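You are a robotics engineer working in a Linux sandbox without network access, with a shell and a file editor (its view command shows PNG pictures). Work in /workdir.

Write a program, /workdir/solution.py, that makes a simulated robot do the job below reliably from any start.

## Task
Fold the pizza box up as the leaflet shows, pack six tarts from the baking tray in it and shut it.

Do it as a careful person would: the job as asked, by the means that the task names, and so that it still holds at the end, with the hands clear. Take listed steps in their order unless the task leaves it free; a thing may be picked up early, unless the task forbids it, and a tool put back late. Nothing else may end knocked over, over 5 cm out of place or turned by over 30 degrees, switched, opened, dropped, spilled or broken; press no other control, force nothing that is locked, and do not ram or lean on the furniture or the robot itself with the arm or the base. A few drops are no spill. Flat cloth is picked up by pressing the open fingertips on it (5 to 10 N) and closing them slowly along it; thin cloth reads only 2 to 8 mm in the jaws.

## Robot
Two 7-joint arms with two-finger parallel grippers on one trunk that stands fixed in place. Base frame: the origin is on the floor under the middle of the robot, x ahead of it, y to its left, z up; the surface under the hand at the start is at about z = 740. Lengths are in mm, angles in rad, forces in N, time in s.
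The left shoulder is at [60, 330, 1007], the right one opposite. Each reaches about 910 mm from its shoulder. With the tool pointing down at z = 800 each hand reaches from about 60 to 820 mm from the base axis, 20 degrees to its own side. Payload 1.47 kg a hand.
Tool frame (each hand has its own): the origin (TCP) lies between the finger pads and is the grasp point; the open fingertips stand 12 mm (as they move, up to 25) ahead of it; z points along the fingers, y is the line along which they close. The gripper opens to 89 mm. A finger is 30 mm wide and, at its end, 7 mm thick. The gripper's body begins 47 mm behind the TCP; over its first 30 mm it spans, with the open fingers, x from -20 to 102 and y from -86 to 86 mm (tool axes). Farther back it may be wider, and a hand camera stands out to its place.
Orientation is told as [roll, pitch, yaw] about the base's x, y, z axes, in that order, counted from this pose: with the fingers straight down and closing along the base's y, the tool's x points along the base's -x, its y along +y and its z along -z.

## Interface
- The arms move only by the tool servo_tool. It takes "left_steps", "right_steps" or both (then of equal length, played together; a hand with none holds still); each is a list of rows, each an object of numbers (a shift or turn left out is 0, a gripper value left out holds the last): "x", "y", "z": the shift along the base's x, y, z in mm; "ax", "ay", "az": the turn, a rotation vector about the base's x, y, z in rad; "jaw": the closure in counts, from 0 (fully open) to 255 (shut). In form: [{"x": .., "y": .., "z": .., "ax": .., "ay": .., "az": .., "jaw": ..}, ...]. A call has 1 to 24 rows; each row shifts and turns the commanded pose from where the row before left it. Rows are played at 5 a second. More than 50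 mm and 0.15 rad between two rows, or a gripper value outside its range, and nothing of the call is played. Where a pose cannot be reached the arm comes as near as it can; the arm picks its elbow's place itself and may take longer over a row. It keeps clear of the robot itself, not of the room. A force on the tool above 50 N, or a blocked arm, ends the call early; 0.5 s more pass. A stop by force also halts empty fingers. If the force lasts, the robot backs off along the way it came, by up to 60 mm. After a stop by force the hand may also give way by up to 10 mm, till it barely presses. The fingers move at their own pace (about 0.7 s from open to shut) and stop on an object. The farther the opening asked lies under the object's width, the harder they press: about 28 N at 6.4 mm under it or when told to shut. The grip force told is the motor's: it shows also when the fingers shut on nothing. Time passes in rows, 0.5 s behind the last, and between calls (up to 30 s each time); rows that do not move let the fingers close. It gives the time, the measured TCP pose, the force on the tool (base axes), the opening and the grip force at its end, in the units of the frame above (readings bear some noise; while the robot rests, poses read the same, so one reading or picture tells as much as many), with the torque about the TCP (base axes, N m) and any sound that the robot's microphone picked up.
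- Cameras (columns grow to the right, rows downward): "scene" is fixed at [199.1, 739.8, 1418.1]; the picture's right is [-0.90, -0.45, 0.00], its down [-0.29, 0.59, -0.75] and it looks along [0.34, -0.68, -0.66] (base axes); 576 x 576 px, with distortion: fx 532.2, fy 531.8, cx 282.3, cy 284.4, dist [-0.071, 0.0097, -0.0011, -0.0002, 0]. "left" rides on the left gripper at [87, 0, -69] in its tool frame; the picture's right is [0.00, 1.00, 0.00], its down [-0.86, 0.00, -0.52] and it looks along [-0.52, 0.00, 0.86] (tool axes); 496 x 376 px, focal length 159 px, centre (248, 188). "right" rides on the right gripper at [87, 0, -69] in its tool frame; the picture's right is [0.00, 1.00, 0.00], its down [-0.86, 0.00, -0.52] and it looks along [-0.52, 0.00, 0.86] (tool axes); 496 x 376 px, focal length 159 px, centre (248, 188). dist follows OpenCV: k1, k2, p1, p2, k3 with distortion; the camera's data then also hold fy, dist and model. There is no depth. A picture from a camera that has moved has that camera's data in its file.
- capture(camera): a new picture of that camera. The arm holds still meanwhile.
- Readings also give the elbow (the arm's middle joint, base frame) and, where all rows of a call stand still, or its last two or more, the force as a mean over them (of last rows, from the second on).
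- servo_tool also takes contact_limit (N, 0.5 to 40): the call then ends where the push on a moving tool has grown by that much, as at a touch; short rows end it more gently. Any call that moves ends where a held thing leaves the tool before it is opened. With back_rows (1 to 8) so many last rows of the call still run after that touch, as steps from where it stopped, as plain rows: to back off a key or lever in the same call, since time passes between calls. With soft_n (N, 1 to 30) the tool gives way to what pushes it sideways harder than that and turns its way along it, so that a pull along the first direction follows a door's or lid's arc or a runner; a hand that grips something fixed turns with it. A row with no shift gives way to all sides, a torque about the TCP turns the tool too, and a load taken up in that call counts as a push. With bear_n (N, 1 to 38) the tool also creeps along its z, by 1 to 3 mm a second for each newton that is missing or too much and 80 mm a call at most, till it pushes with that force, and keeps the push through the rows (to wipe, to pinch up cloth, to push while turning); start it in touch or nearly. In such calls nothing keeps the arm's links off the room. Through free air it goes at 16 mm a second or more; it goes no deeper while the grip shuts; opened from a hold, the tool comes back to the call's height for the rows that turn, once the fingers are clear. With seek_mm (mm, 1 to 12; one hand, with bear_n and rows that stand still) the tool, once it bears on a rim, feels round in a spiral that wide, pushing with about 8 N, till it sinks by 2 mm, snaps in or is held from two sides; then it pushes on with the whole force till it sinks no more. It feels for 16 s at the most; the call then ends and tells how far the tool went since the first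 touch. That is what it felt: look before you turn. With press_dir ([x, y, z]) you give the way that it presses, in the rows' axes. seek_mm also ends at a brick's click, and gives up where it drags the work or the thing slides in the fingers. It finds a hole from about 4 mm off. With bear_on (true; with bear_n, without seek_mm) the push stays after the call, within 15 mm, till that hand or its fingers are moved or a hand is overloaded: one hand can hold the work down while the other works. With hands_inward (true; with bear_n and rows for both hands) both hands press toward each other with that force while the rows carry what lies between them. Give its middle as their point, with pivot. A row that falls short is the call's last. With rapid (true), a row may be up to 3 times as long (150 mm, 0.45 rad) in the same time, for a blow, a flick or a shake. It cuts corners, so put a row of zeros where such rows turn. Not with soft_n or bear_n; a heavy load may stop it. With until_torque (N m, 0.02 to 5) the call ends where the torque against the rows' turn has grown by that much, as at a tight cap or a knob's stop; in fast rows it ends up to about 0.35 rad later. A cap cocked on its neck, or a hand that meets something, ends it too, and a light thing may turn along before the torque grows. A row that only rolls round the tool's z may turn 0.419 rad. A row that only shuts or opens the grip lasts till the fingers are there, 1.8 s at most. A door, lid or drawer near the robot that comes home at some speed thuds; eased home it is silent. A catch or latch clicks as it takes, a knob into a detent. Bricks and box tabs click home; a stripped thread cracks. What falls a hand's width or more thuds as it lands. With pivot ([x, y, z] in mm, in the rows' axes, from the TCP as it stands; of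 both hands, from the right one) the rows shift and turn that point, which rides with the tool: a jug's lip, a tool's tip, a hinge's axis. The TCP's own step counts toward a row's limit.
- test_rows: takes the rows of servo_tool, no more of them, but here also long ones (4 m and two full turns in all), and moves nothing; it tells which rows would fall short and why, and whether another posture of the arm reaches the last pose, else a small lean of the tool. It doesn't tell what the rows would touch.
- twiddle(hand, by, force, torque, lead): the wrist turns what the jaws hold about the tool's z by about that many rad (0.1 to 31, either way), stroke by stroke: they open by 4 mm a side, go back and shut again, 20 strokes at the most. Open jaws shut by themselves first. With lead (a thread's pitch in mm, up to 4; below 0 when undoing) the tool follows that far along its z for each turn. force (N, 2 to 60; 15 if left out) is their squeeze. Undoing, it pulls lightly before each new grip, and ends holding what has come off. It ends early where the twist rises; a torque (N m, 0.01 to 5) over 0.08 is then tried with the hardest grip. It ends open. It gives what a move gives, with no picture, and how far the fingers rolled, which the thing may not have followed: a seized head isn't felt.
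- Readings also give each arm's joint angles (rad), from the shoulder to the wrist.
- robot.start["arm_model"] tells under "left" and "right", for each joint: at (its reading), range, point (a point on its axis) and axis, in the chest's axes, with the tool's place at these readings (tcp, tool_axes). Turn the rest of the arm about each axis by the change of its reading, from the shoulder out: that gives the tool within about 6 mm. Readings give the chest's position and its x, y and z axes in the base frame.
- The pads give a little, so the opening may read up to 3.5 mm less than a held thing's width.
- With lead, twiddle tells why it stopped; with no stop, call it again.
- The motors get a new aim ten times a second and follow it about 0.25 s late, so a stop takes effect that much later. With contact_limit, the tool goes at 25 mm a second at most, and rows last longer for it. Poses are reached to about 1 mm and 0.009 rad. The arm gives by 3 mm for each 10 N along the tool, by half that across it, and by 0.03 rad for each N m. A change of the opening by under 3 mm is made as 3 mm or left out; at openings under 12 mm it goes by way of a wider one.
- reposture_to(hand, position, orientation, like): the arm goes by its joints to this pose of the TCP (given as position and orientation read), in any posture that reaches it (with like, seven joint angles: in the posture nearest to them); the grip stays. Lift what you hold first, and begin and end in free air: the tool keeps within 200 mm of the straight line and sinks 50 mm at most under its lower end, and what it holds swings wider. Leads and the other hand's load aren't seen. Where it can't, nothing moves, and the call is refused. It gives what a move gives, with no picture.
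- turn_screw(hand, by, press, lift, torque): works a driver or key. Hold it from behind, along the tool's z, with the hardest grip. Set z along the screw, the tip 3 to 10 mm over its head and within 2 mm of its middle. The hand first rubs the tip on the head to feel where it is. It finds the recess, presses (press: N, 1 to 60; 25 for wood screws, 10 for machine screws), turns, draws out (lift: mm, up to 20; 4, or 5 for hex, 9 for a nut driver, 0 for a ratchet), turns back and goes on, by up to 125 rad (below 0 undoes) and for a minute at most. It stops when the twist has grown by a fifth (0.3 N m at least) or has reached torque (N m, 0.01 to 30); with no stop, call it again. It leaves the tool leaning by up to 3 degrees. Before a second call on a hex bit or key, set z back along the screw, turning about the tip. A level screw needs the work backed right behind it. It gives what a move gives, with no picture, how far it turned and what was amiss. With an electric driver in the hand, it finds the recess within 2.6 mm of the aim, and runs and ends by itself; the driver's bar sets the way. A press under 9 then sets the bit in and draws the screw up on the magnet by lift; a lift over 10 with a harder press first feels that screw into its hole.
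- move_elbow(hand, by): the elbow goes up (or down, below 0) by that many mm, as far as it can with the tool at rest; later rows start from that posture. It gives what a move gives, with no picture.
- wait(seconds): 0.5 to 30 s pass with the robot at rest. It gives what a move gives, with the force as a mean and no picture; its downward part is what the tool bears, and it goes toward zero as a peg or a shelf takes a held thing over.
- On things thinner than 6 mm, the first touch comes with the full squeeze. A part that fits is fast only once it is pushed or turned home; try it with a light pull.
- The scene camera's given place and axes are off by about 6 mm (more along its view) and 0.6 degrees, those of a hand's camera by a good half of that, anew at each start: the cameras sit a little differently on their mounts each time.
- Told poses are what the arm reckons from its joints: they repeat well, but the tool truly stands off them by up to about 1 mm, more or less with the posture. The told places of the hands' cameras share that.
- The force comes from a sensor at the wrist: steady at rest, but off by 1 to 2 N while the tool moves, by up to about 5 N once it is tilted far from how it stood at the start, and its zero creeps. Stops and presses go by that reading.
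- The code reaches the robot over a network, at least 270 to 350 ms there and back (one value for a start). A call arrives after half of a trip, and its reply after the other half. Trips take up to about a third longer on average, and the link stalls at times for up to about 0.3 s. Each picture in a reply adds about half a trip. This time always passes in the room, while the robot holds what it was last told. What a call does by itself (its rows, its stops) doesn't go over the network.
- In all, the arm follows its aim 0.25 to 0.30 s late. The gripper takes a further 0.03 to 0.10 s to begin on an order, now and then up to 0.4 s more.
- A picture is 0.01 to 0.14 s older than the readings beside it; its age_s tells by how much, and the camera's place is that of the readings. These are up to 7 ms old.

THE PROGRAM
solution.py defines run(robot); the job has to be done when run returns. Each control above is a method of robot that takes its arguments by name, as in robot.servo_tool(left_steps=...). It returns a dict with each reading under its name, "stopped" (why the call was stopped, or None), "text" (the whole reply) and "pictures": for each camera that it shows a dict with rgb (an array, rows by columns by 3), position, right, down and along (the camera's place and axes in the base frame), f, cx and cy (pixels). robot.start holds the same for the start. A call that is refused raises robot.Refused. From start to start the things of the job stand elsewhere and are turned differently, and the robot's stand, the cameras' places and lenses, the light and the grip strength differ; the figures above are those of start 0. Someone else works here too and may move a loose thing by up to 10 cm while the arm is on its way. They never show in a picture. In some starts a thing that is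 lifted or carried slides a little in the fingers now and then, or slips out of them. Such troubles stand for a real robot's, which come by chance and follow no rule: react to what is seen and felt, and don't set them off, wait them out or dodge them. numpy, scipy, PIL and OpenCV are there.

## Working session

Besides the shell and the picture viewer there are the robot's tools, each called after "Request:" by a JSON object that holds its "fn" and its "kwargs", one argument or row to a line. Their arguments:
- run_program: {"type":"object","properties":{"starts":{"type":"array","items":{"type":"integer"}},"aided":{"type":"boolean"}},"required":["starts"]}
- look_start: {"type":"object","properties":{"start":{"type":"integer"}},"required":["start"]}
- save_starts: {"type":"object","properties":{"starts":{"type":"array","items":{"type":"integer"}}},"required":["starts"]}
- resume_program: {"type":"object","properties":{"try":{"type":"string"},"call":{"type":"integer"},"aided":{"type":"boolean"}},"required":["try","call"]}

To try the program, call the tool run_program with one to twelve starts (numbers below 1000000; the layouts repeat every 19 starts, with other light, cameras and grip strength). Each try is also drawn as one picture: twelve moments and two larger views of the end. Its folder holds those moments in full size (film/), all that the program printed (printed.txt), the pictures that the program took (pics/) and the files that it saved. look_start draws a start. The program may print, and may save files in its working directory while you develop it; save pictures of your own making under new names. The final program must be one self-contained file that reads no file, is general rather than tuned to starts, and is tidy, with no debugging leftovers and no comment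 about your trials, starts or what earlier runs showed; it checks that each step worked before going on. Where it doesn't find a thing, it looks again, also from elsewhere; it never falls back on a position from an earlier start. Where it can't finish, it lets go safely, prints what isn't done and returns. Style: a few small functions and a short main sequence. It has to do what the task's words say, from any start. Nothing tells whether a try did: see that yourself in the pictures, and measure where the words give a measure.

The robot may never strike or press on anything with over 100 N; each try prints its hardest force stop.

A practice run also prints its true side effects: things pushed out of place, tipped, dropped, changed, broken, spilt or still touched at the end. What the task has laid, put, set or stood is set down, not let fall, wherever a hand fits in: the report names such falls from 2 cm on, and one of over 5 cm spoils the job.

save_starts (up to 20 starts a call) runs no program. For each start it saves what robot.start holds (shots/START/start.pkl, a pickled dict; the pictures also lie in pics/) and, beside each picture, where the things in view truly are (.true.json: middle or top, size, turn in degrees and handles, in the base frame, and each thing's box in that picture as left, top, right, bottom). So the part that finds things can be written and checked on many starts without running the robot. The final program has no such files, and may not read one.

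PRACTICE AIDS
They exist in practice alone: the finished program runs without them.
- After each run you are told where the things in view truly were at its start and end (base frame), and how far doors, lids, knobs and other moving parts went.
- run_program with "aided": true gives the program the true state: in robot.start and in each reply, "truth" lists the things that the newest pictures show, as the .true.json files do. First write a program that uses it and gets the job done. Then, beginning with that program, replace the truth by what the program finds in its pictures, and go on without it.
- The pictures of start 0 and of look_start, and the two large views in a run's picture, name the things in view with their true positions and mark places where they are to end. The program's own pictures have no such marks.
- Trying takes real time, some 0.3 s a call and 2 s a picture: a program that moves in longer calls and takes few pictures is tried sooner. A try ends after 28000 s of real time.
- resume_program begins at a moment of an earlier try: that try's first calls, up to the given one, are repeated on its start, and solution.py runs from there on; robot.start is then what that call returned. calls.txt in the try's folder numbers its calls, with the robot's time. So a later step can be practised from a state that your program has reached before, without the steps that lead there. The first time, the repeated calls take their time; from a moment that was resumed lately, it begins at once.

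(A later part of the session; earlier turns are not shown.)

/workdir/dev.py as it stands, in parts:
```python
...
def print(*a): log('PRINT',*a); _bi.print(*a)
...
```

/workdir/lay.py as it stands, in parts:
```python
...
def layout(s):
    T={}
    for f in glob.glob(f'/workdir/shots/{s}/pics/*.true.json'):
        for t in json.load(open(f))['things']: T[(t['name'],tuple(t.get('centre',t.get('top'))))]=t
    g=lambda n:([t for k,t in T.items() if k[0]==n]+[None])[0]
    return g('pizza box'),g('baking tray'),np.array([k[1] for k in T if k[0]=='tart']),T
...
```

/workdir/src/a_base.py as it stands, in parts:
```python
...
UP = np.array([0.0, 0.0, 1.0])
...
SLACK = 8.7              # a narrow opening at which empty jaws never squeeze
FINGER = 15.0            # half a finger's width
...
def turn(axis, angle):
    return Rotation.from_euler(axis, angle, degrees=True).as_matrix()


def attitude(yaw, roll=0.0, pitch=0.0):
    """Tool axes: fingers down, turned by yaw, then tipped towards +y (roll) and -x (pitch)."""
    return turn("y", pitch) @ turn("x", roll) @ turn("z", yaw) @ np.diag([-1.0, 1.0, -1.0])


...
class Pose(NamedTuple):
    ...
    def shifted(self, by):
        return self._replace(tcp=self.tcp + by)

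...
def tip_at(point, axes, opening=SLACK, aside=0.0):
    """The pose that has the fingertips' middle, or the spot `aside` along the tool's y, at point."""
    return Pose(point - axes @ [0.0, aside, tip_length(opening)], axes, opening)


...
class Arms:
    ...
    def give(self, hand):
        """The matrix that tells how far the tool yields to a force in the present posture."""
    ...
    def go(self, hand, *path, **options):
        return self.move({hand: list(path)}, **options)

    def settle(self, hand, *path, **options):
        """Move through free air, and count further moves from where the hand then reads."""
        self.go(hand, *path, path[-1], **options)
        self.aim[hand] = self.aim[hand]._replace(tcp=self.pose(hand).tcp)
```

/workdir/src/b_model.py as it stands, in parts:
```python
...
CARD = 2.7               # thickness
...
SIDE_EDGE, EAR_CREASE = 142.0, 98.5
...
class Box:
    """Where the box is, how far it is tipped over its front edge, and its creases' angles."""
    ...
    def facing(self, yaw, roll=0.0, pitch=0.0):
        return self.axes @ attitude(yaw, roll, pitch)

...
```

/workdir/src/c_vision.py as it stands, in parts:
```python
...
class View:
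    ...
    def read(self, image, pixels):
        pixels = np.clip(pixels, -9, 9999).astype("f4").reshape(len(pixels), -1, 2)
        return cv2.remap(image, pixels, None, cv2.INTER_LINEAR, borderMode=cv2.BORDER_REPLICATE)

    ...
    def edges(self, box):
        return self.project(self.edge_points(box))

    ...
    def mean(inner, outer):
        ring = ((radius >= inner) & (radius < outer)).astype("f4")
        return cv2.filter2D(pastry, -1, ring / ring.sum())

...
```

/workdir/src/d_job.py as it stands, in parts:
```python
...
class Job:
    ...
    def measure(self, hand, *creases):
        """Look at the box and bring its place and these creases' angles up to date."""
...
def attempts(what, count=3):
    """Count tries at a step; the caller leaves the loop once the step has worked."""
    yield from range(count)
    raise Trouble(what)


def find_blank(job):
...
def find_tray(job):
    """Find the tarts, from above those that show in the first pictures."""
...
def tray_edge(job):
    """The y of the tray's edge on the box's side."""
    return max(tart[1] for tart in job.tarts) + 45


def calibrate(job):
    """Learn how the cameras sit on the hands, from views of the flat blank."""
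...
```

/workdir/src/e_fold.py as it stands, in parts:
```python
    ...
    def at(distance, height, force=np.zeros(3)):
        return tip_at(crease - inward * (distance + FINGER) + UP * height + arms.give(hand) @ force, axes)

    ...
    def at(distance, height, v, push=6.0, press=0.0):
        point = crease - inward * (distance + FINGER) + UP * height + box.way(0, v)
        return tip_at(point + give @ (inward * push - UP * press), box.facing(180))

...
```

```bash
cd /workdir && cat src/e_fold.py src/f_lid.py
```

```text
# ------------------------------------------------------------------------- the flat blank

def slanted(hand, point, box):
    """Fingers slanted by 45 degrees, away from the other hand, with their lowest edge at point."""
    axes = box.facing(90, -45) if hand == "left" else box.facing(270, 45)
    return tip_at(point + UP * FINGER * sin(45), axes)


def drag_blank(job, target):
    """Slide the blank towards target under the fingertips of both hands."""
    box = job.box

    def hands(place, height):
        return {"right": [slanted("right", place.at(0, -70, height), place)],
                "left": [slanted("left", place.at(0, 170, height), place)]}

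    job.arms.move(hands(box, 60))
    view = job.view("left")
    box, share = fit([view], search(view, box))
    if share < 0.3 or np.linalg.norm(box.at(0, 0) - job.box.at(0, 0)) > 25:
        return
    job.arms.move(hands(box, 30))
    job.arms.move(hands(box, CARD - 8), count=5)
    end = Box(*(1.15 * np.array([target.x, target.y, target.yaw]) - 0.15 * np.array([box.x, box.y, box.yaw])))
    job.arms.move(hands(end, CARD - 8), step=10, count=max(4, int(abs(end.yaw - box.yaw) / 2)))
    job.arms.move(hands(end, 100), step=15)
    job.box = target


def bring_blank(job):
    """Lay the blank beside the tray, where both hands reach all its edges."""
    find_blank(job)
    job.arms.go("left", job.arms.aim["left"]._replace(axes=attitude(90), opening=SLACK))
    find_tray(job)
    x = np.mean(job.tarts, axis=0)[0] - 130
    target = Box(np.clip(x, 445, 500), tray_edge(job) + 250, -15)
    for _ in attempts("the blank cannot be moved into reach", 6):
        box = job.box
        if np.hypot(box.x - target.x, box.y - target.y) < 12 and abs(box.yaw - target.yaw) < 5:
            break
        drag_blank(job, target)
        view = job.view("left", Pose(job.box.at(0, 100, 220), job.box.facing(90), SLACK))
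        job.box, _ = fit([view], search(view, job.box), cameras=[view.camera])
    calibrate(job)


def hold_down(job, hand, u, v, push=32.0):
    """Press the bottom panel to the table."""
    arms = job.arms
    contact = slanted(hand, job.box.at(u, v, CARD), job.box)
    arms.settle(hand, contact.shifted(UP * 80), contact.shifted(UP * 5), step=25)
    free, give = arms.force(hand), arms.give(hand)
    arms.go(hand, contact.shifted(-give @ UP * push * 0.8), count=5)
    arms.go(hand, arms.aim[hand].shifted(give @ (arms.force(hand) - free - UP * push)), count=2)


def let_up(job, hand):
    pose = job.arms.pose(hand).opened(SLACK)._replace(axes=job.arms.aim[hand].axes)
    job.arms.go(hand, pose.shifted(UP * 3), pose.shifted(UP * 130), count=3)


def other(hand):
    return HANDS[hand == "left"]


def break_crease(job, hand, crease, inward, length, axes, top):
    """Push on a flat panel's free edge and lift it by friction, so that its crease keeps a bend.

    Returns the point of the crease as it was felt.
    """
    arms, holder = job.arms, other(hand)
    lift = 290.0 / length          # a stiff crease's moment over the panel's length
    push = 2.6 * lift
    hold = arms.aim[holder]

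    def at(distance, height, force=np.zeros(3)):
        return tip_at(crease - inward * (distance + FINGER) + UP * height + arms.give(hand) @ force, axes)

    arms.settle(hand, at(length + 6, 90), at(length + 6, 15), at(length + 6, 5))
    arms.go(hand, at(length + 5, 0, -UP * 3), count=2)
    arms.move({hand: [at(length, 0, inward * push * 0.7 - UP * 6)],
               holder: [hold.shifted(-arms.give(holder) @ inward * push * 0.4)]}, count=4)
    crease = arms.pose(hand).opened(SLACK).tip + inward * (length + FINGER)
    path = [at(length, 0, inward * push - UP * 3)]
    for angle in np.r_[0:20:3, 22:top + 1:4]:
        along, normal = inward * cos(angle) - UP * sin(angle), inward * sin(angle) + UP * cos(angle)
        path.append(at(length * cos(angle), length * sin(angle),
                       push * along + lift * min(1, angle / 15) * normal))
    arms.go(hand, *path)
    arms.move({hand: [at(length + 8, length * sin(top) - 8), at(length + 8, 3)], holder: [hold, hold]}, count=3)
    return crease


def roll_side(job, crease, inward, end):
    """Get under a side that stands off the table and bend it well past upright."""
    arms, box, give = job.arms, job.box, job.arms.give("left")

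    def at(distance, height, v, push=6.0, press=0.0):
        point = crease - inward * (distance + FINGER) + UP * height + box.way(0, v)
        return tip_at(point + give @ (inward * push - UP * press), box.facing(180))

    def against(angle, v):
        return at(33 * cos(angle) + CARD / 2 * sin(angle), CARD / 2 * (1 - cos(angle)) + 33 * sin(angle),
                  v, 7.5 * sin(angle), -7.5 * cos(angle))

    arms.go("left", at(43, 3, 0, 1), at(37, 12, 0, 3), at(30, 20, 0, 5), at(20, 28, 5), at(10, 32, 15),
            against(90, 30), against(105, 45), *[against(angle, 55) for angle in (120, 135, 145, end)])
    arms.wait(8)
    arms.go("left", at(-22, 30, 55), at(-5, 38, 55), at(20, 45, 55), at(25, 90, 55), step=15)


def fold_sides(job):
    job.measure("left")
    job.arms.go("left", job.arms.aim["left"].shifted(job.box.way(0, 60)))
    hold_down(job, "right", 15, -35)
    job.measure("left")
    for su in (NEAR, FAR):
        name = ("side", su)
        for attempt in attempts("a side wall does not stay up"):
            box = job.box
            crease, inward = box.at(su * HALF_U, 0), box.way(-su, 0)
            if box.fold(name) < 12:
                crease = break_crease(job, "left", crease, inward, SIDE_EDGE - HALF_U, box.facing(180), 50)
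            else:
                start = tip_at(box.at(su * (SIDE_EDGE + 8 + FINGER), 0, 3), box.facing(180))
                job.arms.settle("left", start.shifted(UP * 90), start)
            roll_side(job, crease, inward, 153 + 3 * attempt)
            job.box = box.folded({name: 85.0, ("ear", su, FRONT): -10.0, ("ear", su, BACK): -10.0})
            if job.measure("left", name).fold(name) > 76:
                break


def fold_ear(job, hand, su, sv):
    """Sweep an ear round its upright crease with the shut fingers."""
    name = ("ear", su, sv)
    for _ in attempts("an ear does not stay folded in"):
        box = job.box

        def at(angle, height=10.0):
            clear = 11 * abs(sin(angle)) + FINGER * abs(cos(angle)) + CARD / 2
            along, inward = 30 * cos(angle) + clear * sin(angle), 30 * sin(angle) - clear * cos(angle)
            return tip_at(box.at(su * (HALF_U - inward), sv * (EAR_CREASE + along), height), box.facing(180))

        start = at(0).shifted(box.way(su * 24, 0))
        job.arms.settle(hand, start.shifted(UP * 70), start)
        job.arms.go(hand, *[at(angle) for angle in np.linspace(0, 152, 13)], step=15)
        job.arms.wait(5)
        job.arms.go(hand, at(130), at(100), at(80), at(65), at(65, 80), step=20)
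        job.box = box.folded({name: 88.0})
        if job.measure(hand, name).fold(name) > 60:
            job.box = job.box.folded({name: 88.0})
            return


def fold_ears(job):
    for su in (FAR, NEAR):
        fold_ear(job, "left", su, BACK)
    let_up(job, "right")
    job.arms.go("right", tip_at(job.box.at(0, -200, 130), job.box.facing(225)))
    hold_down(job, "left", 0, 10)
    job.measure("right")
    for su in (FAR, NEAR):
        fold_ear(job, "right", su, FRONT)


# ------------------------------------------------------------------------------- the front

def pushing_front(job, wall, bend, lean, push, overlap, opening=0.0):
    """The back of the right hand's fingers on the front panels' free edge, pushing to the crease."""
    top = bend / 2 if bend < 28 else bend - 12
    box = job.box.folded({"front": wall, "top": top, "inner": bend - top})
    axes, panel = box.facing(180, -lean), box.panel("inner")[0]
    along = -panel[:, 1] if wall + bend > 90 + lean else -axes[:, 2]
    shoulder = box.on("inner", 0, FRONT_EDGE, -CARD / 2) - overlap * along
    corner = axes @ [0, 6, 5]
    if wall + bend > 90 + lean:
        corner -= panel[:, 2] * max(0, corner @ panel[:, 2])
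    force = push * box.panel("front")[0][:, 1]
    return tip_at(shoulder + corner + job.arms.give("right") @ force, axes, opening, -opening / 2 - 7)


def raise_front(job):
    """Buckle the front panels at the wall's top and walk the wall upright. True if it was felt."""
    arms, box = job.arms, job.box
    if box.fold("front") < 7:
        arms.go("right", tip_at(box.at(0, -210, 100), box.facing(150)))
        break_crease(job, "right", box.at(0, -HALF_V), box.way(0, 1), -FRONT_EDGE - HALF_V, box.facing(90), 46)
    start = tip_at(box.at(0, FRONT_EDGE - 16.5, 7), box.facing(180, -25), 0, -7)
    arms.settle("right", start.shifted(UP * 33), start)
    free = arms.force("right")
    arms.go("right", pushing_front(job, 12, 0, 25, 0, 9), pushing_front(job, 12, 0, 25, 7, 9), count=2)
    for stage in ((16, 3, 25, 9, 9), (20, 8, 25, 11, 9), (25, 18, 25, 12, 9), (28, 30, 25, 12, 9),
                  (30, 42, 25, 9, 9), (33, 56, 25, 6, 9), (36, 70, 22, 4, 9), (40, 85, 15, 4, 8),
                  (50, 82, 8, 3, 7), (62, 78, 0, 3, 6), (75, 76, 0, 3, 5), (84, 77, 0, 3, 4),
                  (90, 80, 0, 3, 3), (90, 86, 0, 4, 3)):
        arms.go("right", pushing_front(job, *stage), count=2)
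    arms.go("right", *[pushing_front(job, 90, 86, 0, 4, 3, opening) for opening in range(13, 56, 6)])


def roll_front_over(job):
    """With a finger on either side of the wall, turn the inner wall down and pinch it to the wall."""
    arms, box = job.arms, job.box

    def inner_finger(depth, height, opening, press=0.0):
        point = box.at(0, depth - HALF_V, height) - arms.give("right") @ UP * press
        return tip_at(point, box.facing(180), opening, -opening / 2)

    for bend, reach, opening in ((95, 30, 55), (105, 32, 54), (115, 34, 48), (125, 36, 42),
                                 (135, 38, 38), (145, 40, 33), (153, 42, 29)):
        arms.go("right", inner_finger(6.5 + reach * sin(bend) - CARD / 2 * cos(bend),
                                      45.5 + reach * cos(bend) + CARD / 2 * sin(bend), opening, 6), count=2)
    arms.go("right", inner_finger(27, 4, 29, 2), count=2)
    for opening in (23, 17, 11, 0):
        arms.go("right", inner_finger(opening / 2 + max(opening, 9.7) / 2 - CARD / 2, 4, opening), count=3)
    arms.go("right", inner_finger(18, 6, 29), count=3)
    arms.go("right", inner_finger(18, 80, 29), count=4)


def press_front_home(job):
    arms = job.arms
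    top = tip_at(job.box.at(0, 6 - HALF_V, RIM), job.box.facing(180), 0)
    arms.settle("right", top.shifted(UP * 25), top.shifted(UP * 5))
    give = arms.give("right")
    arms.go("right", *[top.shifted(-give @ UP * push) for push in (5, 10, 15, 20, 25, 30, 30)], count=3)
    arms.go("right", top.shifted(UP * 25), count=3)


def fold_front(job):
    job.arms.heard = ""
    raise_front(job)
    roll_front_over(job)
    press_front_home(job)
    job.box = job.box.folded({"front": 89.5, "top": 90.0, "inner": 90.0, ("side", NEAR): 89.0, ("side", FAR): 89.0})
    if "click" not in job.arms.heard:
        raise Trouble("the front wall's tabs have not clicked home")
    job.arms.go("right", job.lookouts("right")[0])
    let_up(job, "left")


# --------------------------------------------------------------------- the lid, wings and flap

WALL_MIDDLE = -98.0      # the v of the double front wall's middle


def with_front_at(box, x, y, yaw):
    return replace(box, x=x + WALL_MIDDLE * sin(yaw), y=y - WALL_MIDDLE * cos(yaw), yaw=yaw)


def grip_front(job):
    """Take the box by its front wall with the right hand."""
    arms = job.arms
    for _ in attempts("the front wall cannot be gripped"):
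        box = job.measure("right")
        grip = Pose(box.at(0, WALL_MIDDLE, 14 + tip_length(9)), box.facing(180), 40.0)
        arms.settle("right", grip.shifted(UP * 50))
        if arms.go("right", grip, touch=6, step=10):
            arms.go("right", grip.opened(0), count=4)
            if 6 < arms.width("right") < 13:
                return
        arms.go("right", arms.aim["right"].opened(40), count=3)
        arms.go("right", grip.shifted(UP * 70))


def carrying(job, target):
    """The pose of the right hand that brings the box it holds to target."""
    grip, box = job.arms.aim["right"], job.box
    rotation = target.axes @ box.axes.T
    return Pose(target.at(0, 0) + rotation @ (grip.tcp - box.at(0, 0)), rotation @ grip.axes, 0.0)


def carry(job, x, y, yaw):
    target = with_front_at(job.box, x, y, yaw)
    job.arms.go("right", carrying(job, target), step=15, count=int(abs(yaw - job.box.yaw) / 2) + 1)
    job.box = target


def lid_place(job):
    return 490.0, max(130.0, tray_edge(job) + 50)


def pinching(box, name, u, v, slant, opening, back=0.0):
    """The left hand's jaws round a panel, tips at (u, v), pointing to the front but for slant."""
    axes = box.panel(name)[0] @ turn("z", slant) @ attitude(180, -90)
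    return Pose(box.on(name, u, v) - axes[:, 2] * (tip_length(CARD) + back), axes, opening)


def pinch(job, grip):
    """Shut the left hand's jaws at this pose. True if they hold card."""
    job.arms.go("left", grip.opened(0), count=5)
    return 1.5 < job.arms.width("left") < 6


def raise_lid(job):
    arms = job.arms
    arms.go("left", tip_at(job.box.at(0, 200, 200), job.box.facing(150)))
    grip_front(job)
    carry(job, *lid_place(job), 20)

    def at_flap(box, opening=0.0, back=0.0):
        return pinching(box, "flap", 0, FLAP_EDGE - 20, 0, opening, back)

    def swing(back, lid, tilt):
        target = replace(job.box, tilt=tilt).folded({"back": back, "lid": lid})
        arms.move({"left": [at_flap(target)], "right": [carrying(job, target)]}, count=4)
        job.box = target

    for _ in attempts("the back wall does not stay raised"):
        box = job.measure("left", "back")
        if box.fold("back") > 25:
            return
        for tilt in (3, 6, 9, 12, 15):
            target = replace(job.box, tilt=tilt).folded({"back": -3.0, "lid": -2.0})
            arms.go("right", carrying(job, target), count=2)
            job.box = target
        arms.go("left", Pose(box.at(0, 450, 220), box.facing(180, -45), 80), at_flap(job.box, 80, 60))
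        arms.settle("left", at_flap(job.box, 80))
        if not pinch(job, at_flap(job.box)):
            raise Trouble("missed flap")
        for stage in ((5, 3, 10), (13, 5, 5), (20, 8, 0), (35, 8, 0), (50, 8, 0), (65, 8, 0), (80, 8, 0), (90, 8, 0)):
            swing(*stage)
        arms.wait(6)
        arms.go("left", *[at_flap(job.box.folded({"back": back, "lid": lid}))
                          for back, lid in ((80, 6), (70, 4), (60, 2), (48, 0))], count=2)
        job.box = job.box.folded({"back": 48.0, "lid": 0.0})
        arms.go("left", at_flap(job.box, 60), count=4)
        arms.go("left", at_flap(job.box, 60, 60), count=4)
        job.box = job.box.folded({"back": 35.0, "lid": 4.0})


def bend_panel(job, name, u, v, slant, top, rest, dwell):
    """Pinch a wing or the flap, bend it to `top` and let it go at the angle at which it will rest."""
    arms, box = job.arms, job.box

    def at(angle, opening=0.0, back=0.0):
        return pinching(box.folded({name: angle}), name, u, v, slant, opening, back)

    now = box.fold(name)
    arms.go("left", at(now, 70, 35).shifted(np.array([0, 30, 110])), step=30)
    arms.settle("left", at(now, 70, 35), at(now, 70), step=25)
    if pinch(job, at(now)):
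        arms.go("left", *[at(angle) for angle in np.r_[now:top:7.5, top]])
        arms.wait(dwell)
        arms.go("left", *[at(angle) for angle in np.r_[top:rest:-7.5, rest]])
        now = rest
    arms.go("left", at(now, 30), count=3)
    arms.go("left", at(now, 30, 100), step=25)
    job.box = box.folded({name: float(now)})


def fold_wings_and_flap(job):
    x, y = lid_place(job)
    for name, yaw, u, v, slant, top, rest, dwell in ((("wing", FAR), 25, 118.4, 275, -70, 146, 86, 8),
                                                     (("wing", NEAR), -15, -119.4, 290, 60, 146, 86, 8),
                                                     ("flap", 10, 0, FLAP_EDGE - 18, 0, 115, 60, 0.5)):
        carry(job, x, y, yaw)
        job.measure("left", "back")
        for _ in attempts("a wing or the flap does not stay folded"):
            bend_panel(job, name, u, v, slant, top, rest, dwell)
            if job.measure("left", "back", name).fold(name) > rest - 12:
                break


# ------------------------------------------------------------------------------------ tarts

SLOTS = [(u, v) for v in (40, -35) for u in (56, -56, 0)]


def tart_axes(*places):
    """Fingers down, leaning away from the robot as far as it takes to reach all these places."""
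    for lean in (0, 8, 16, 24, 32):
        axes = attitude(180, 0, -lean)
        wrists = [place - axes[:, 2] * 265 for place in places]
        if all(np.linalg.norm(wrist[:2] - SHOULDER["right"]) < 685 for wrist in wrists):
            break
    return axes


def pack_tart(job, tart, slot):
    arms = job.arms
    goal = job.box.at(*slot)
    axes = tart_axes(tart, goal)
    low = 8 + FINGER * abs(axes[2, 0])

    def around(place, height, opening):
        centre = np.r_[place[:2], TABLE + 18]
        return Pose(centre + axes[:, 2] * ((18 - low) / -axes[2, 2] - tip_length(TART)) + UP * height, axes, opening)

    view = job.view("right", around(tart, 80, 70).shifted(np.array([-30.0, 0, 0])))
    seen = find_tarts(view, tart, 60)
    if not seen:
        return
    tart = min(seen, key=lambda found: np.linalg.norm(found - tart))
    arms.go("right", around(tart, 40, 70), around(tart, 10, 70), around(tart, 0, 70), step=30)
    arms.go("right", around(tart, 0, 46), count=4)
    job.view("right")
    arms.go("right", around(tart, 60, 46), around(goal, 60, 46), around(goal, 30, 46), step=30)
    job.view("right")
    arms.go("right", around(goal, 9, 46), around(goal, -1, 46), step=10)
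    arms.go("right", around(goal, -1, 60), count=3)
    arms.go("right", around(goal, 90, 60), step=30)


def pack_tarts(job):
    arms = job.arms
    carry(job, 450, tray_edge(job) + 30, 0)
    arms.go("left", Pose(job.box.at(-50, 300, 300), job.box.facing(180, -30), SLACK))
    grip = arms.aim["right"].opened(40)
    arms.go("right", grip, count=3)
    arms.go("right", grip.shifted(UP * 80))
    tarts = list(job.tarts)
    for slot, tart in zip(SLOTS, tarts):
        job.measure("right")
        pack_tart(job, tart, slot)


# ---------------------------------------------------------------------------------- shutting

def pushing_lid(box, back, lid, reach, lean, opening=0.0):
    """The left hand's front finger on the lid's outside, `reach` from the lid's crease."""
    box = box.folded({"back": back, "lid": lid})
    axes, inward = box.facing(180, -lean), box.panel("lid")[0][:, 2]
    corners = [(0, 0, 0), (0, 7, 0), (0, 13, -5)] + [(0, -7, 0)] * (opening == 0)
    proud = max(inward @ axes @ corner for corner in corners)
    return tip_at(box.on("lid", 0, LID_CREASE + reach, -CARD / 2 - proud), axes, opening, opening / 2)


def shut_lid(job):
    arms = job.arms
    box = job.measure("right")

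    def tucking(v, height):
        return tip_at(box.at(0, v, height), box.facing(180, 45), 60, 30)

    rest = tip_at(box.at(0, -94, RIM + 5), box.facing(180, 45), 0)
    arms.settle("right", rest.shifted(UP * 40), rest.shifted(UP * 7))
    free, give = arms.force("right"), arms.give("right")
    arms.go("right", rest.shifted(-give @ UP * 10), count=4)
    arms.go("right", arms.aim["right"].shifted(give @ (arms.force("right") - free - UP * 12)), count=2)

    behind = -box.panel("lid")[0][:, 2]
    back, lid = box.fold("back"), box.fold("lid")
    arms.go("left", Pose(box.at(0, 400, 260), box.facing(180, -40), 0),
            pushing_lid(box, back, lid, 185, 55).shifted(behind * 40),
            pushing_lid(box, back, lid, 172, 55).shifted(behind * 12))
    arms.go("left", *[pushing_lid(box, *stage) for stage in (
        (42, 6, 170, 55), (55, 9, 165, 48), (70, 13, 155, 40), (85, 18, 145, 32), (90, 28, 130, 26),
        (90, 36, 120, 22), (90, 42, 110, 20), (90, 48, 100, 20), (90, 54, 90, 20), (90, 60, 82, 20))], count=3)
    arms.go("left", *[pushing_lid(box, 90, 60, 80, 20, opening) for opening in range(15, 86, 7)])
    arms.go("left", pushing_lid(box, 90, 65, 79, 20, 85), count=3)
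    rest = arms.pose("right").opened(0)
    arms.go("right", rest.shifted(box.way(0, -3, 3)), rest.shifted(box.way(0, -45, 15)), count=3)
    arms.move({"right": [tucking(-135, 88)], "left": [pushing_lid(box, 90, 75, 79, 20, 85)]}, count=5)
    arms.go("right", *[tucking(v, height) for v, height in ((-108, 83), (-101, 79), (-94, 77), (-88, 75),
                                                            (-82, 75), (-77, 75))], count=3)
    for lid, v, height in ((78, -79, 67), (81, -81, 60), (84, -83, 57)):
        arms.move({"right": [tucking(v, height)], "left": [pushing_lid(box, 90, lid, 78, 20, 85)]}, count=3)
    arms.go("right", tucking(-100, 58), tucking(-130, 75), count=3)
    arms.go("left", *[pushing_lid(box, 90, lid, 77, 16, 85) for lid in (86, 89, 91, 93)], count=3)
    arms.wait(3)
    leave = pushing_lid(box, 90, 90, 70, 16, 85)
    arms.go("left", leave.shifted(UP * 10), leave.shifted(UP * 100), count=3)
    arms.go("right", tucking(-200, 150))
    job.box = box.folded({"back": 88.0, "lid": 92.0, "flap": 86.0})
    job.measure("left", "lid")


STEPS = (("bring the blank into reach", bring_blank), ("fold the sides up", fold_sides),
         ("fold the ears in", fold_ears), ("fold and lock the front wall", fold_front),
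         ("raise the back wall", raise_lid), ("fold the wings and the flap", fold_wings_and_flap),
         ("pack the tarts", pack_tarts), ("shut the lid", shut_lid))
```

```bash
cd /workdir && cat dev.py mk off.py lay.py mont; cat runs/054_start0/log.txt | head -80
```

```text
# ======================================================================= development harness
import pickle as _pk, glob as _glob, builtins as _bi, traceback as _tb, time as _time
np.set_printoptions(precision=1,suppress=True,linewidth=200)
_LOG=open('log.txt','w')
def log(*a): _bi.print(*a,file=_LOG); _LOG.flush()
def print(*a): log('PRINT',*a); _bi.print(*a)
_SHORT={'left side':'LS','right side':'RS','left front ear':'LF','right front ear':'RF','left back ear':'LB','right back ear':'RB','front wall':'FW','wall top':'WT','inner wall':'IW','back wall':'BW','lid':'LID','left lid wing':'LW','right lid wing':'RW','lid flap':'FL','':'box'}
def tru(r): return {_SHORT.get(t['name'][10:],t['name'][10:]):t for t in r.get('truth',[]) if 'pizza' in t['name']}
class Rec:
    def __init__(s,robot,n=0): s.robot=robot; s.start=robot.start; s.n=n; s.Refused=robot.Refused; s.seen={}; s.truth=robot.start; s.pics=0
    def angs(s,r):
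        T=tru(r); o=''
        new={k:round(t['now']) for k,t in T.items() if 'now' in t}
        if 'box' in T: new['box']='%d,%d,%d,y%d,t%d'%(*T['box']['centre'],T['box']['yaw'],T['box']['tilt'])
        o=' '.join('%s=%s'%(k,v) for k,v in sorted(new.items()) if (v!=s.seen.get(k,0) if k=='box' else abs(v-s.seen.get(k,0))>=2))
        for k,v in new.items():
            if k=='box' or abs(v-s.seen.get(k,0))>=2: s.seen[k]=v
        return o
    def __getattr__(s,name):
        def f(**kw):
            r=getattr(s.robot,name)(**kw); s.n+=1
            if 'truth' in r: s.truth=r
            o='%d %s'%(s.n,name.replace('servo_tool','').replace('capture','cap '+kw.get('camera','')))
            for h in HANDS:
                if h+'_steps' in kw and name=='servo_tool':
                    o+=' %s %d,%d,%d F%s w%.1f'%(h[0].upper(),*r[h+'_position'],str(np.array(r[h+'_wrist_force'])).replace('  ',' '),r[h+'_width'])
                    if SHOWQ: o+=' q '+' '.join('%.1f'%q for q in r[h+'_joint angles'])
            if name=='capture': _pk.dump((r['pictures'][kw['camera']],r.get('truth')),open('cap%03d.pkl'%s.n,'wb')) if KEEP else 0
            log(o,(r.get('stopped') or '')[:70],r.get('heard') or '',s.angs(r))
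            return r
        return f
SHOWQ=False; KEEP=True
RESUME=None; STOP=None
def _state(job): return dict(cameras={h:(c.mount,c.card) for h,c in job.cameras.items()},box=job.box and (job.box.x,job.box.y,job.box.yaw,job.box.tilt,job.box.folds),aim={h:tuple(p) for h,p in job.arms.aim.items()},now={k:v for k,v in job.arms.now.items() if k!='pictures'},model=job.arms.model,rest={k:v for k,v in job.__dict__.items() if k not in('robot','arms','cameras','box')})
def _bs(b): return '%.1f,%.1f,y%.1f '%(b.x,b.y,b.yaw)
_measure=Job.measure
def _m(job,hand,*cr,**kw):
    _pk.dump((_state(job),hand,cr),open('meas%03d.pkl'%job.robot.n,'wb'))
    b=_measure(job,hand,*cr,**kw); T=tru(job.robot.truth); e=''
    if 'box' in T: e='err %.1f %.1f %.1f'%(b.x-T['box']['centre'][0],b.y-T['box']['centre'][1],b.yaw-T['box']['yaw'])
    log('   MEAS',hand,_bs(b),e,' '.join('%s=%.0f'%(c,b.fold(c)) for c in cr),'q%.2f'%_Q[-1]); return b
Job.measure=_m
_fit=fit; _Q=[0]
def fit(*a,**k):
    r=_fit(*a,**k); _Q.append(r[1])
    if k.get('cameras'): log('   CAL',_bs(r[0]),'q%.2f'%r[1],[c.mount for c in k['cameras']])
    return r
def run(robot):
    first=0
    if RESUME:
        st=_pk.load(open(_glob.glob('/workdir/runs/%s/step%d.pkl'%RESUME)[0],'rb')); first=RESUME[1]
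        rec=Rec(robot,st['n']); job=Job.__new__(Job); job.robot=rec; job.__dict__.update(st['rest'])
        job.arms=Arms.__new__(Arms); job.arms.__dict__.update(robot=rec,now=st['now'],model=st['model'],aim={h:Pose(*p) for h,p in st['aim'].items()},heard='')
        job.cameras={h:Camera(*c) for h,c in st['cameras'].items()}; job.box=Box(*st['box'])
    else: rec=Rec(robot); job=Job(rec)
    try:
        for i,(what,step) in list(enumerate(STEPS))[first:STOP]:
            _pk.dump(dict(_state(job),n=rec.n),open('step%d.pkl'%i,'wb')); log('=== STEP',i,what,'call',rec.n)
            step(job)
        log('=== DONE',rec.seen)
    except Exception as e:
        log('=== FAIL',''.join(_tb.format_exc().splitlines(True)[-7:])); 
        for c in ('left','right','scene'): rec.capture(camera=c)
#!/bin/bash
# mk [python lines appended]
cd /workdir; cat src/*.py dev.py > solution.py; for l in "$@"; do echo "$l" >> solution.py; done; python3 -c "import ast;ast.parse(open('solution.py').read())"
import glob,pickle,os,sys,time
for f in sorted(glob.glob('/workdir/src/*.py')): exec(compile(open(f).read(),f,'exec'))
np.set_printoptions(precision=2,suppress=True,linewidth=200)
_SHORT={'left side':'LS','right side':'RS','left front ear':'LF','right front ear':'RF','left back ear':'LB','right back ear':'RB','front wall':'FW','wall top':'WT','inner wall':'IW','back wall':'BW','lid':'LID','left lid wing':'LW','right lid wing':'RW','lid flap':'FL','':'box'}
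def tru(T): return {_SHORT.get(t['name'][10:],t['name'][10:]):t for t in T or [] if 'pizza' in t['name']}
def overlay(view,box,rgb,k=3,reach=3):
    im=cv2.resize((255*(rgb[:,:,::-1]/255.)**0.7).astype('u1'),None,fx=k,fy=k,interpolation=cv2.INTER_CUBIC)
    keep,px,n=view.silhouette(box)
    if len(keep):
        g,s=view.find_edges(px,n,reach)
        for p,nn,gg,ss in zip(px,n,g,s):
            P=lambda q:tuple(np.round((q+.5)*k-.5).astype(int).tolist())
            cv2.circle(im,P(p),1,(0,255,0) if ss and abs(gg)<1.5 else (0,0,255),-1)
    return im[::-1,::-1].copy()
import json,glob,pickle,numpy as np
def layout(s):
    T={}
    for f in glob.glob(f'/workdir/shots/{s}/pics/*.true.json'):
        for t in json.load(open(f))['things']: T[(t['name'],tuple(t.get('centre',t.get('top'))))]=t
    g=lambda n:([t for k,t in T.items() if k[0]==n]+[None])[0]
    return g('pizza box'),g('baking tray'),np.array([k[1] for k in T if k[0]=='tart']),T
def start(s): return pickle.load(open(f'/workdir/shots/{s}/start.pkl','rb'))
#!/usr/bin/env python3
import sys,glob,cv2,numpy as np
# mont [run] [cols] [scale]
runs=sorted(glob.glob('/workdir/runs/*'))
a=sys.argv[1:]
run=runs[-1] if not a or a[0]=='-' else [r for r in runs if r.split('/')[-1].startswith(a[0])][0]
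cols=int(a[1]) if len(a)>1 else 3; sc=float(a[2]) if len(a)>2 else 1.2
f=[x for x in sorted(glob.glob(run+'/pics/*.png')) if '/000_' not in x]
if len(a)>3: f=eval('f['+a[3]+']') if ':' in a[3] else [f[int(i)] for i in a[3].split(',')]
W,H=int(496*sc),int(376*sc); ims=[]
for x in f:
    im=cv2.imread(x)
    if 'scene' not in x: im=im[::-1,::-1]
    s=min(W/im.shape[1],H/im.shape[0]); im=cv2.resize(im,None,fx=s,fy=s,interpolation=cv2.INTER_CUBIC)
    im=(255*(im/255.)**0.7).astype('u1')
    o=np.zeros((H,W,3),'u1'); o[:im.shape[0],:im.shape[1]]=im[:H,:W]; cv2.putText(o,x.split('/')[-1][:-4],(3,15),0,0.5,(0,0,255),1); ims.append(o)
while len(ims)%cols: ims.append(np.zeros((H,W,3),'u1'))
cv2.imwrite('/workdir/tmp/a.png',np.vstack([np.hstack(ims[i:i+cols]) for i in range(0,len(ims),cols)]))
=== STEP 0 bring the blank into reach call 0
   CAL 589.9,132.4,y0.3  q0.93 [array([ 0.2,  1. , -1.6, -0.1,  0.4,  0.3])]
1  L 445,125,1049 F[ 0. -0.1 0.2] w9.2   box=590,131,741,y0,t0
2  R 514,-160,959 F[-0.1 -0.2 0.1] w88.7   
3 cap right   
4  L 589,319,827 F[ 0.2 -0.4 0.4] w9.2 R 590,44,828 F[ 0. -0.2 0.5] w7.9   
5 cap left   
6  L 587,318,797 F[ 0.1 -0.1 -0.1] w9.2 R 589,41,797 F[-0.1 -0.5 0.9] w7.9   
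7  L 588,317,770 F[-5.1 -0.3 15.7] w9.5 R 590,41,770 F[-4.9 -3.2 12.3] w7.9   box=591,131,741,y0,t0
8  L 485,363,769 F[ 0.5 0.5 16.8] w7.6 R 405,98,770 F[ 5.1 -3.5 11.5] w8.5   box=519,162,742,y0,t0
9  L 481,361,868 F[0. 0.1 0.1] w7.6 R 399,99,867 F[-0.4 -0.6 0.9] w7.9   box=517,162,742,y0,t0
10  L 473,271,960 F[0.2 0.3 0.2] w7.6   
11 cap left   
   CAL 513.7,161.2,y-0.0  q0.86 [array([-0.1,  1.3, -1.9, -0.3,  0.1,  0.1])]
12  L 514,348,828 F[0.4 0. 0.2] w7.6 R 512,74,828 F[-0.2 -0.5 0.7] w7.9   
13 cap left   
14  L 512,342,797 F[ 0.1 -0.1 0.3] w7.6 R 513,68,798 F[-0.1 -0.3 0.7] w7.9   
15  L 512,342,770 F[-6.1 -0.4 18.6] w7.9 R 513,68,770 F[-4. -3.9 13. ] w7.9   box=518,162,741,y0,t0
16  L 500,355,771 F[ 0. -0.1 0.5] w7.6 R 457,84,771 F[ 0.1 -0.5 0.8] w7.6 stopped in row 9 (left hand): the force on the tool passed its limit a  box=501,173,742,y-2,t0
=== FAIL     ~~~~~~~~~~^^^^^^^^^^^^^
  File "solution.py", line 629, in drag_blank
    job.arms.move(hands(end, CARD - 8), step=10, count=max(4, int(abs(end.yaw - box.yaw) / 2)))
    ~~~~~~~~~~~~~^^^^^^^^^^^^^^^^^^^^^^^^^^^^^^^^^^^^^^^^^^^^^^^^^^^^^^^^^^^^^^^^^^^^^^^^^^^^^^
  File "solution.py", line 163, in move
    raise Trouble("a move was stopped: " + stop)
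<run_path>.Trouble: a move was stopped: stopped in row 9 (left hand): the force on the tool passed its limit at 50 N (the readings are from after the stop); the commanded pose is now the measured one

17 cap left   box=501,173,741,y-2,t0
18 cap right   box=501,173,742,y-2,t0
19 cap scene   box=501,173,741,y-2,t0
```

```bash
cd /workdir && cat > tmp/l1.py <<'E'
exec(open('/workdir/lay.py').read())
for s in range(19):
    b,t,ta,T=layout(s)
    o=[(k[0],tuple(int(x) for x in k[1][:2])) for k in T if k[0] not in('tart','baking tray') and 'pizza' not in k[0]]
    print(s,'box %d,%d,y%d'%(*b['centre'][:2],b['yaw']),'tarts n%d x %d-%d y %d..%d'%(len(ta),ta[:,0].min(),ta[:,0].max(),ta[:,1].min(),ta[:,1].max()), 'tray',t and (t['centre'][:2],t['yaw'],t['size']),o)
E
python3 tmp/l1.py
```

```text
0 box 590,131,y0 tarts n6 x 491-661 y -205..-118 tray ([576.0, -162.0], 89.0, [165.0, 260.0, 8.0]) [('rinse arm', (655, -360)), ('wash nozzle', (545, -515)), ('wash arm', (655, -435))]
1 box 528,202,y25 tarts n6 x 465-635 y -161..-75 tray ([550.0, -118.0], 91.0, [165.0, 260.0, 8.0]) [('rinse arm', (605, -310))]
2 box 503,220,y5 tarts n6 x 489-662 y -161..-67 tray None []
3 box 647,189,y1 tarts n6 x 494-664 y -211..-122 tray ([579.0, -167.0], 92.0, [165.0, 260.0, 8.0]) []
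4 box 428,122,y25 tarts n6 x 519-699 y -253..-142 tray None []
5 box 607,254,y11 tarts n6 x 574-744 y -114..-28 tray None []
6 box 474,272,y39 tarts n6 x 511-686 y -63..34 tray ([598.0, -14.0], 95.0, [165.0, 260.0, 8.0]) [('rinse arm', (605, -210)), ('wash arm', (605, -285))]
7 box 576,196,y-3 tarts n6 x 627-796 y -164..-79 tray ([711.0, -121.0], 89.0, [165.0, 260.0, 8.0]) [('rinse arm', (705, -310)), ('wash nozzle', (595, -465))]
8 box 637,188,y-27 tarts n6 x 541-712 y -210..-119 tray ([626.0, -164.0], 87.0, [165.0, 260.0, 8.0]) [('rinse arm', (655, -360))]
9 box 586,153,y3 tarts n6 x 539-711 y -206..-113 tray None []
10 box 570,161,y29 tarts n6 x 565-747 y -202..-85 tray ([656.0, -143.0], 102.0, [165.0, 260.0, 8.0]) [('rinse arm', (655, -360)), ('wash arm', (655, -435))]
11 box 595,336,y-16 tarts n6 x 502-675 y -61..33 tray None [('rinse arm', (605, -210))]
12 box 556,210,y-12 tarts n6 x 479-652 y -165..-69 tray ([566.0, -117.0], 86.0, [165.0, 260.0, 8.0]) [('rinse arm', (605, -310))]
13 box 558,257,y8 tarts n6 x 576-748 y -121..-31 tray None []
14 box 558,186,y-12 tarts n6 x 492-667 y -162..-64 tray None []
15 box 562,205,y-23 tarts n6 x 528-698 y -168..-79 tray None []
16 box 528,144,y-20 tarts n6 x 504-676 y -215..-125 tray ([590.0, -170.0], 93.0, [165.0, 260.0, 8.0]) [('rinse arm', (605, -360)), ('wash arm', (605, -435)), ('wash nozzle', (495, -515)), ('wash nozzle', (495, -565))]
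17 box 575,205,y-23 tarts n6 x 497-667 y -159..-71 tray ([582.0, -115.0], 92.0, [165.0, 260.0, 8.0]) [('rinse arm', (605, -310))]
18 box 562,315,y-16 tarts n6 x 476-649 y -105..-12 tray ([563.0, -59.0], 86.0, [165.0, 260.0, 8.0]) [('rinse arm', (605, -260)), ('wash arm', (605, -335)), ('wash nozzle', (495, -415)), ('wash nozzle', (495, -465))]
```

```bash
cd /workdir && python3 - <<'E'
import cv2,numpy as np,glob
ims=[]
for s in range(19):
    f=glob.glob(f'shots/{s}/pics/*scene.png')[0]
    im=cv2.resize(cv2.imread(f),(380,380),interpolation=cv2.INTER_AREA); cv2.putText(im,str(s),(5,20),0,0.7,(0,0,255),2); ims.append(im)
ims.append(np.zeros_like(im))
cv2.imwrite('tmp/a.png',np.vstack([np.hstack(ims[i:i+5]) for i in range(0,20,5)]))
E
```

```text
(no output)
```

View /workdir/tmp/a.png

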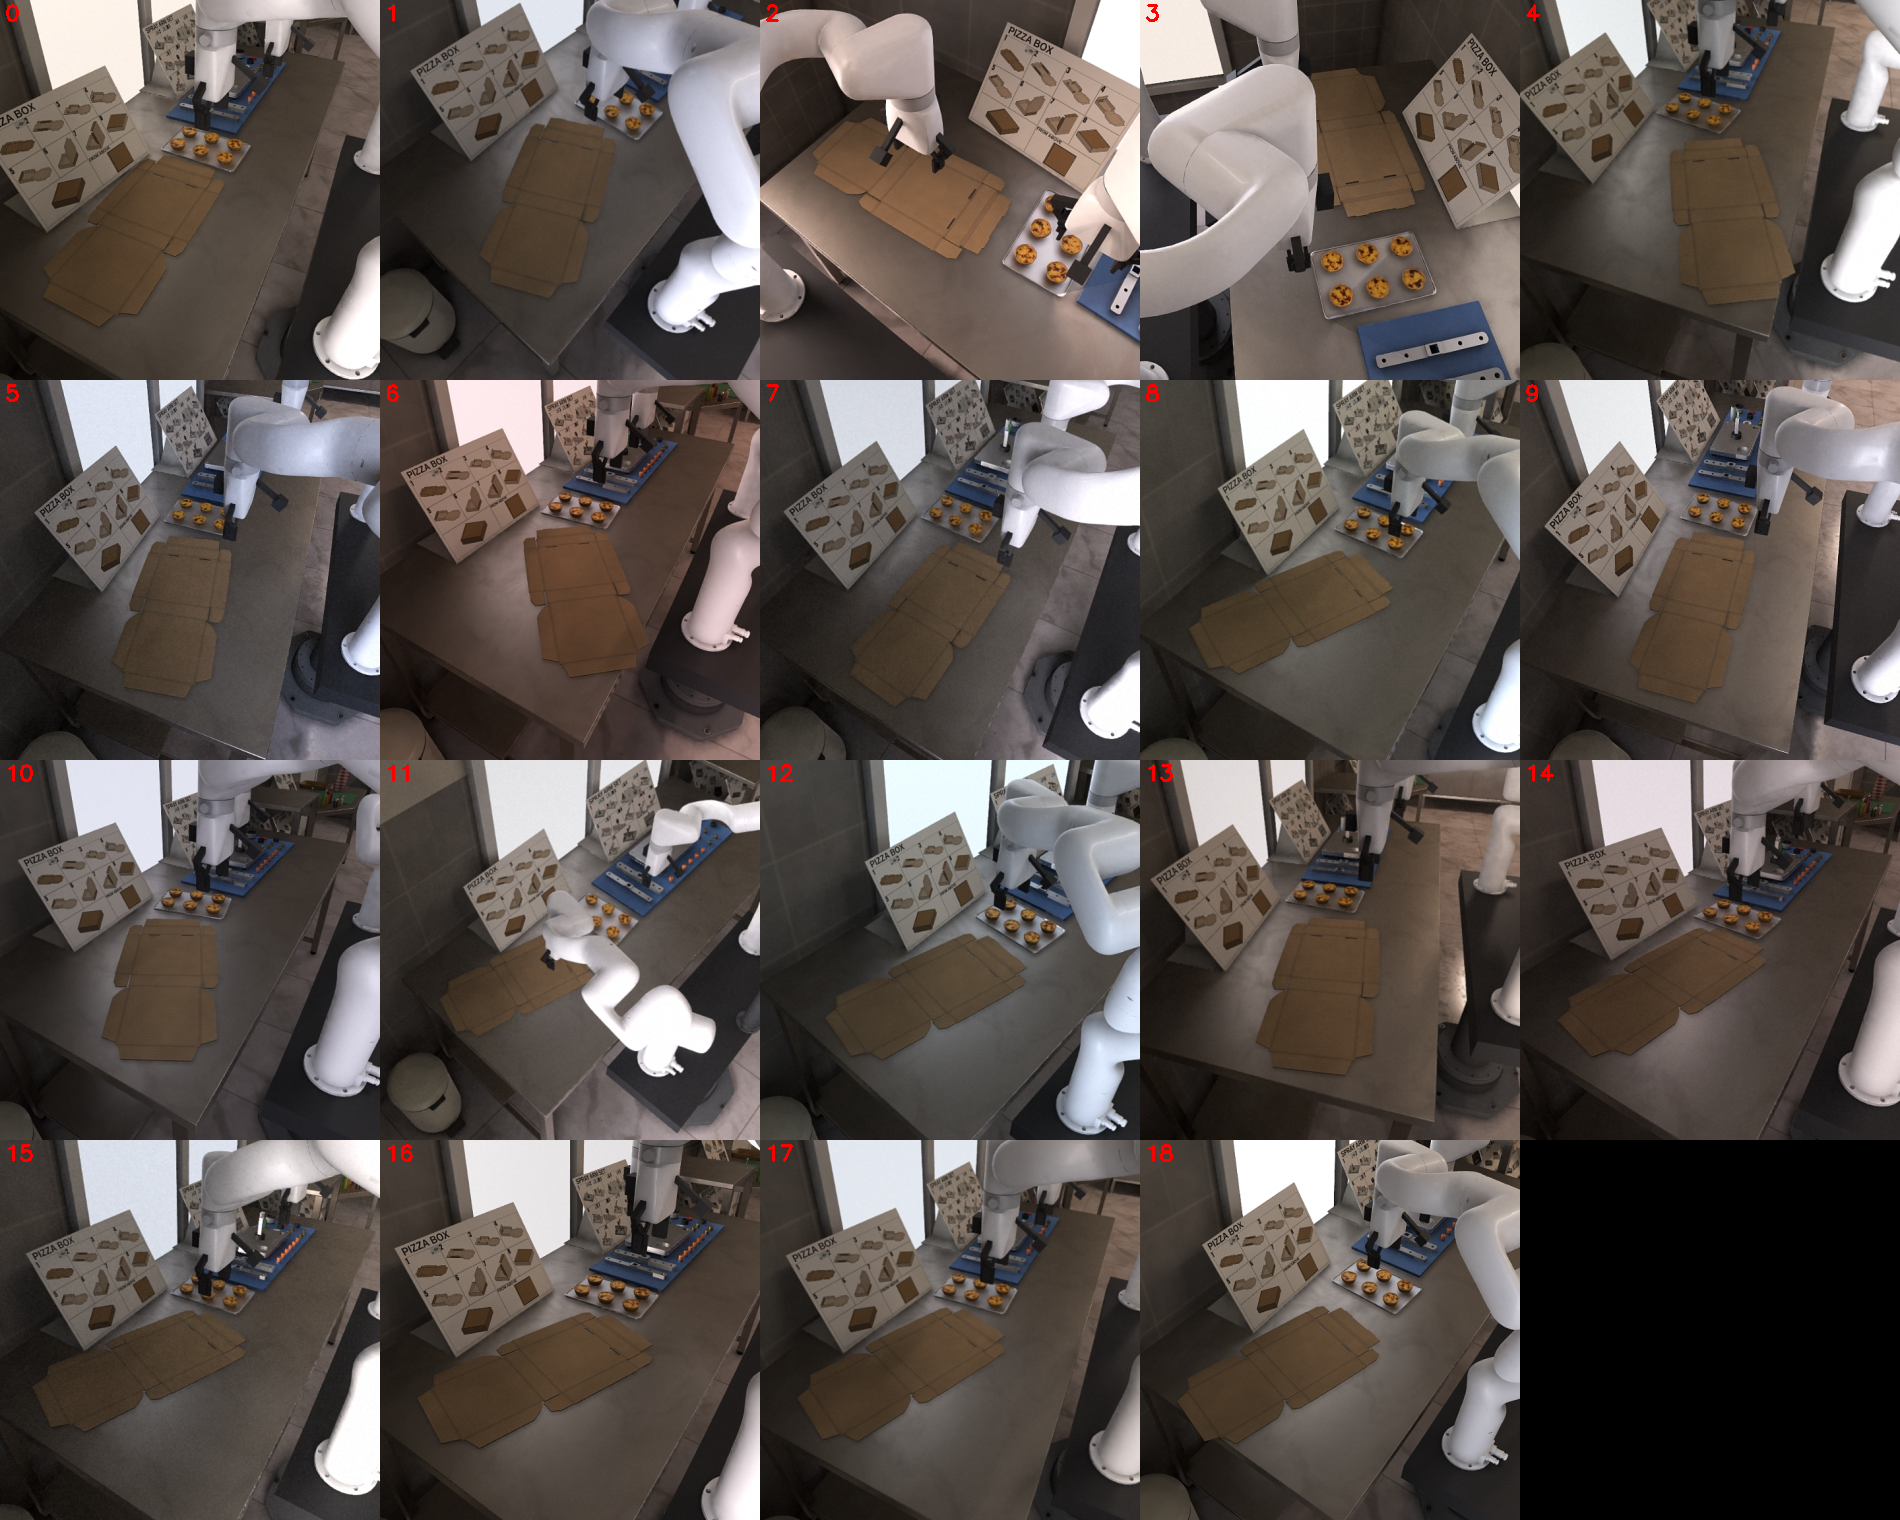

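```bash
cd /workdir && python3 - <<'E'
s=open('src/e_fold.py').read()
a=s.index('def drag_blank'); b=s.index('def hold_down')
new='''def turned(box, yaw):
    """The flat blank turned to this yaw, about the point that rests when its front is pushed aside."""
    x, y, _ = box.at(0, 195) - turn("z", yaw) @ [0, 195, 0]
    return replace(box, x=x, y=y, yaw=yaw)


def drag_blank(job, x, y):
    """Slide the blank under the left hand's fingertips."""
    arms, box = job.arms, job.box
    contact = tip_at(box.at(0, 60, CARD), box.facing(180))
    arms.settle("left", contact.shifted(UP * 20), contact.shifted(UP * 5))
    pressing = contact.shifted(-arms.give("left") @ UP * DRAGN)
    way = np.array([x - box.x, y - box.y, 0])
    arms.go("left", pressing, count=3)
    arms.go("left", pressing.shifted(way), step=DRAGV)
    arms.go("left", contact.shifted(way + UP * 20), count=2)
    job.box = replace(box, x=x, y=y)


def turn_blank(job, by):
    """Turn the blank by pushing on the edge of a side, near the front."""
    arms, box = job.arms, job.box

    def beside(place, gap, height):
        return tip_at(place.at(-np.sign(by) * (SIDE_EDGE + FINGER + gap), -85, height), place.facing(180))

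    arms.settle("left", beside(box, 12, 40), beside(box, 12, 5))
    arms.go("left", beside(box, 12, -0.5), count=2)
    path = [turned(box, box.yaw + share * by) for share in np.linspace(0, 1, 15)]
    arms.go("left", *[beside(place, 0, -0.5) for place in path], step=8)
    job.box = path[-1]
    arms.go("left", beside(job.box, 10, 3), beside(job.box, 10, 40), count=2)


def bring_blank(job):
    """Lay the blank beside the tray, where both hands reach all its edges."""
    find_blank(job)
    job.arms.go("left", job.arms.aim["left"]._replace(axes=attitude(90), opening=SLACK))
    find_tray(job)
    x = np.mean(job.tarts, axis=0)[0] - 130
    target = Box(np.clip(x, 445, 500), tray_edge(job) + 250, -15)
    for _ in attempts("the blank cannot be moved into reach", 10):
        box = job.measure("left")
        stage, skew = turned(target, box.yaw), target.yaw - box.yaw
        x, y = (min(stage.x, 510), stage.y) if abs(skew) > 4 else (target.x, target.y)
        if np.hypot(box.x - x, box.y - y) > (30 if abs(skew) > 4 else 12):
            drag_blank(job, x, y)
        elif abs(skew) > 4:
            turn_blank(job, np.clip(skew, -28, 28))
        else:
            break
    calibrate(job)


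'''
open('src/e_fold.py','w').write(s[:a]+new+s[b:])
E
./mk "STOP=1" "DRAGN=10;DRAGV=10"
```

```text
(no output)
```

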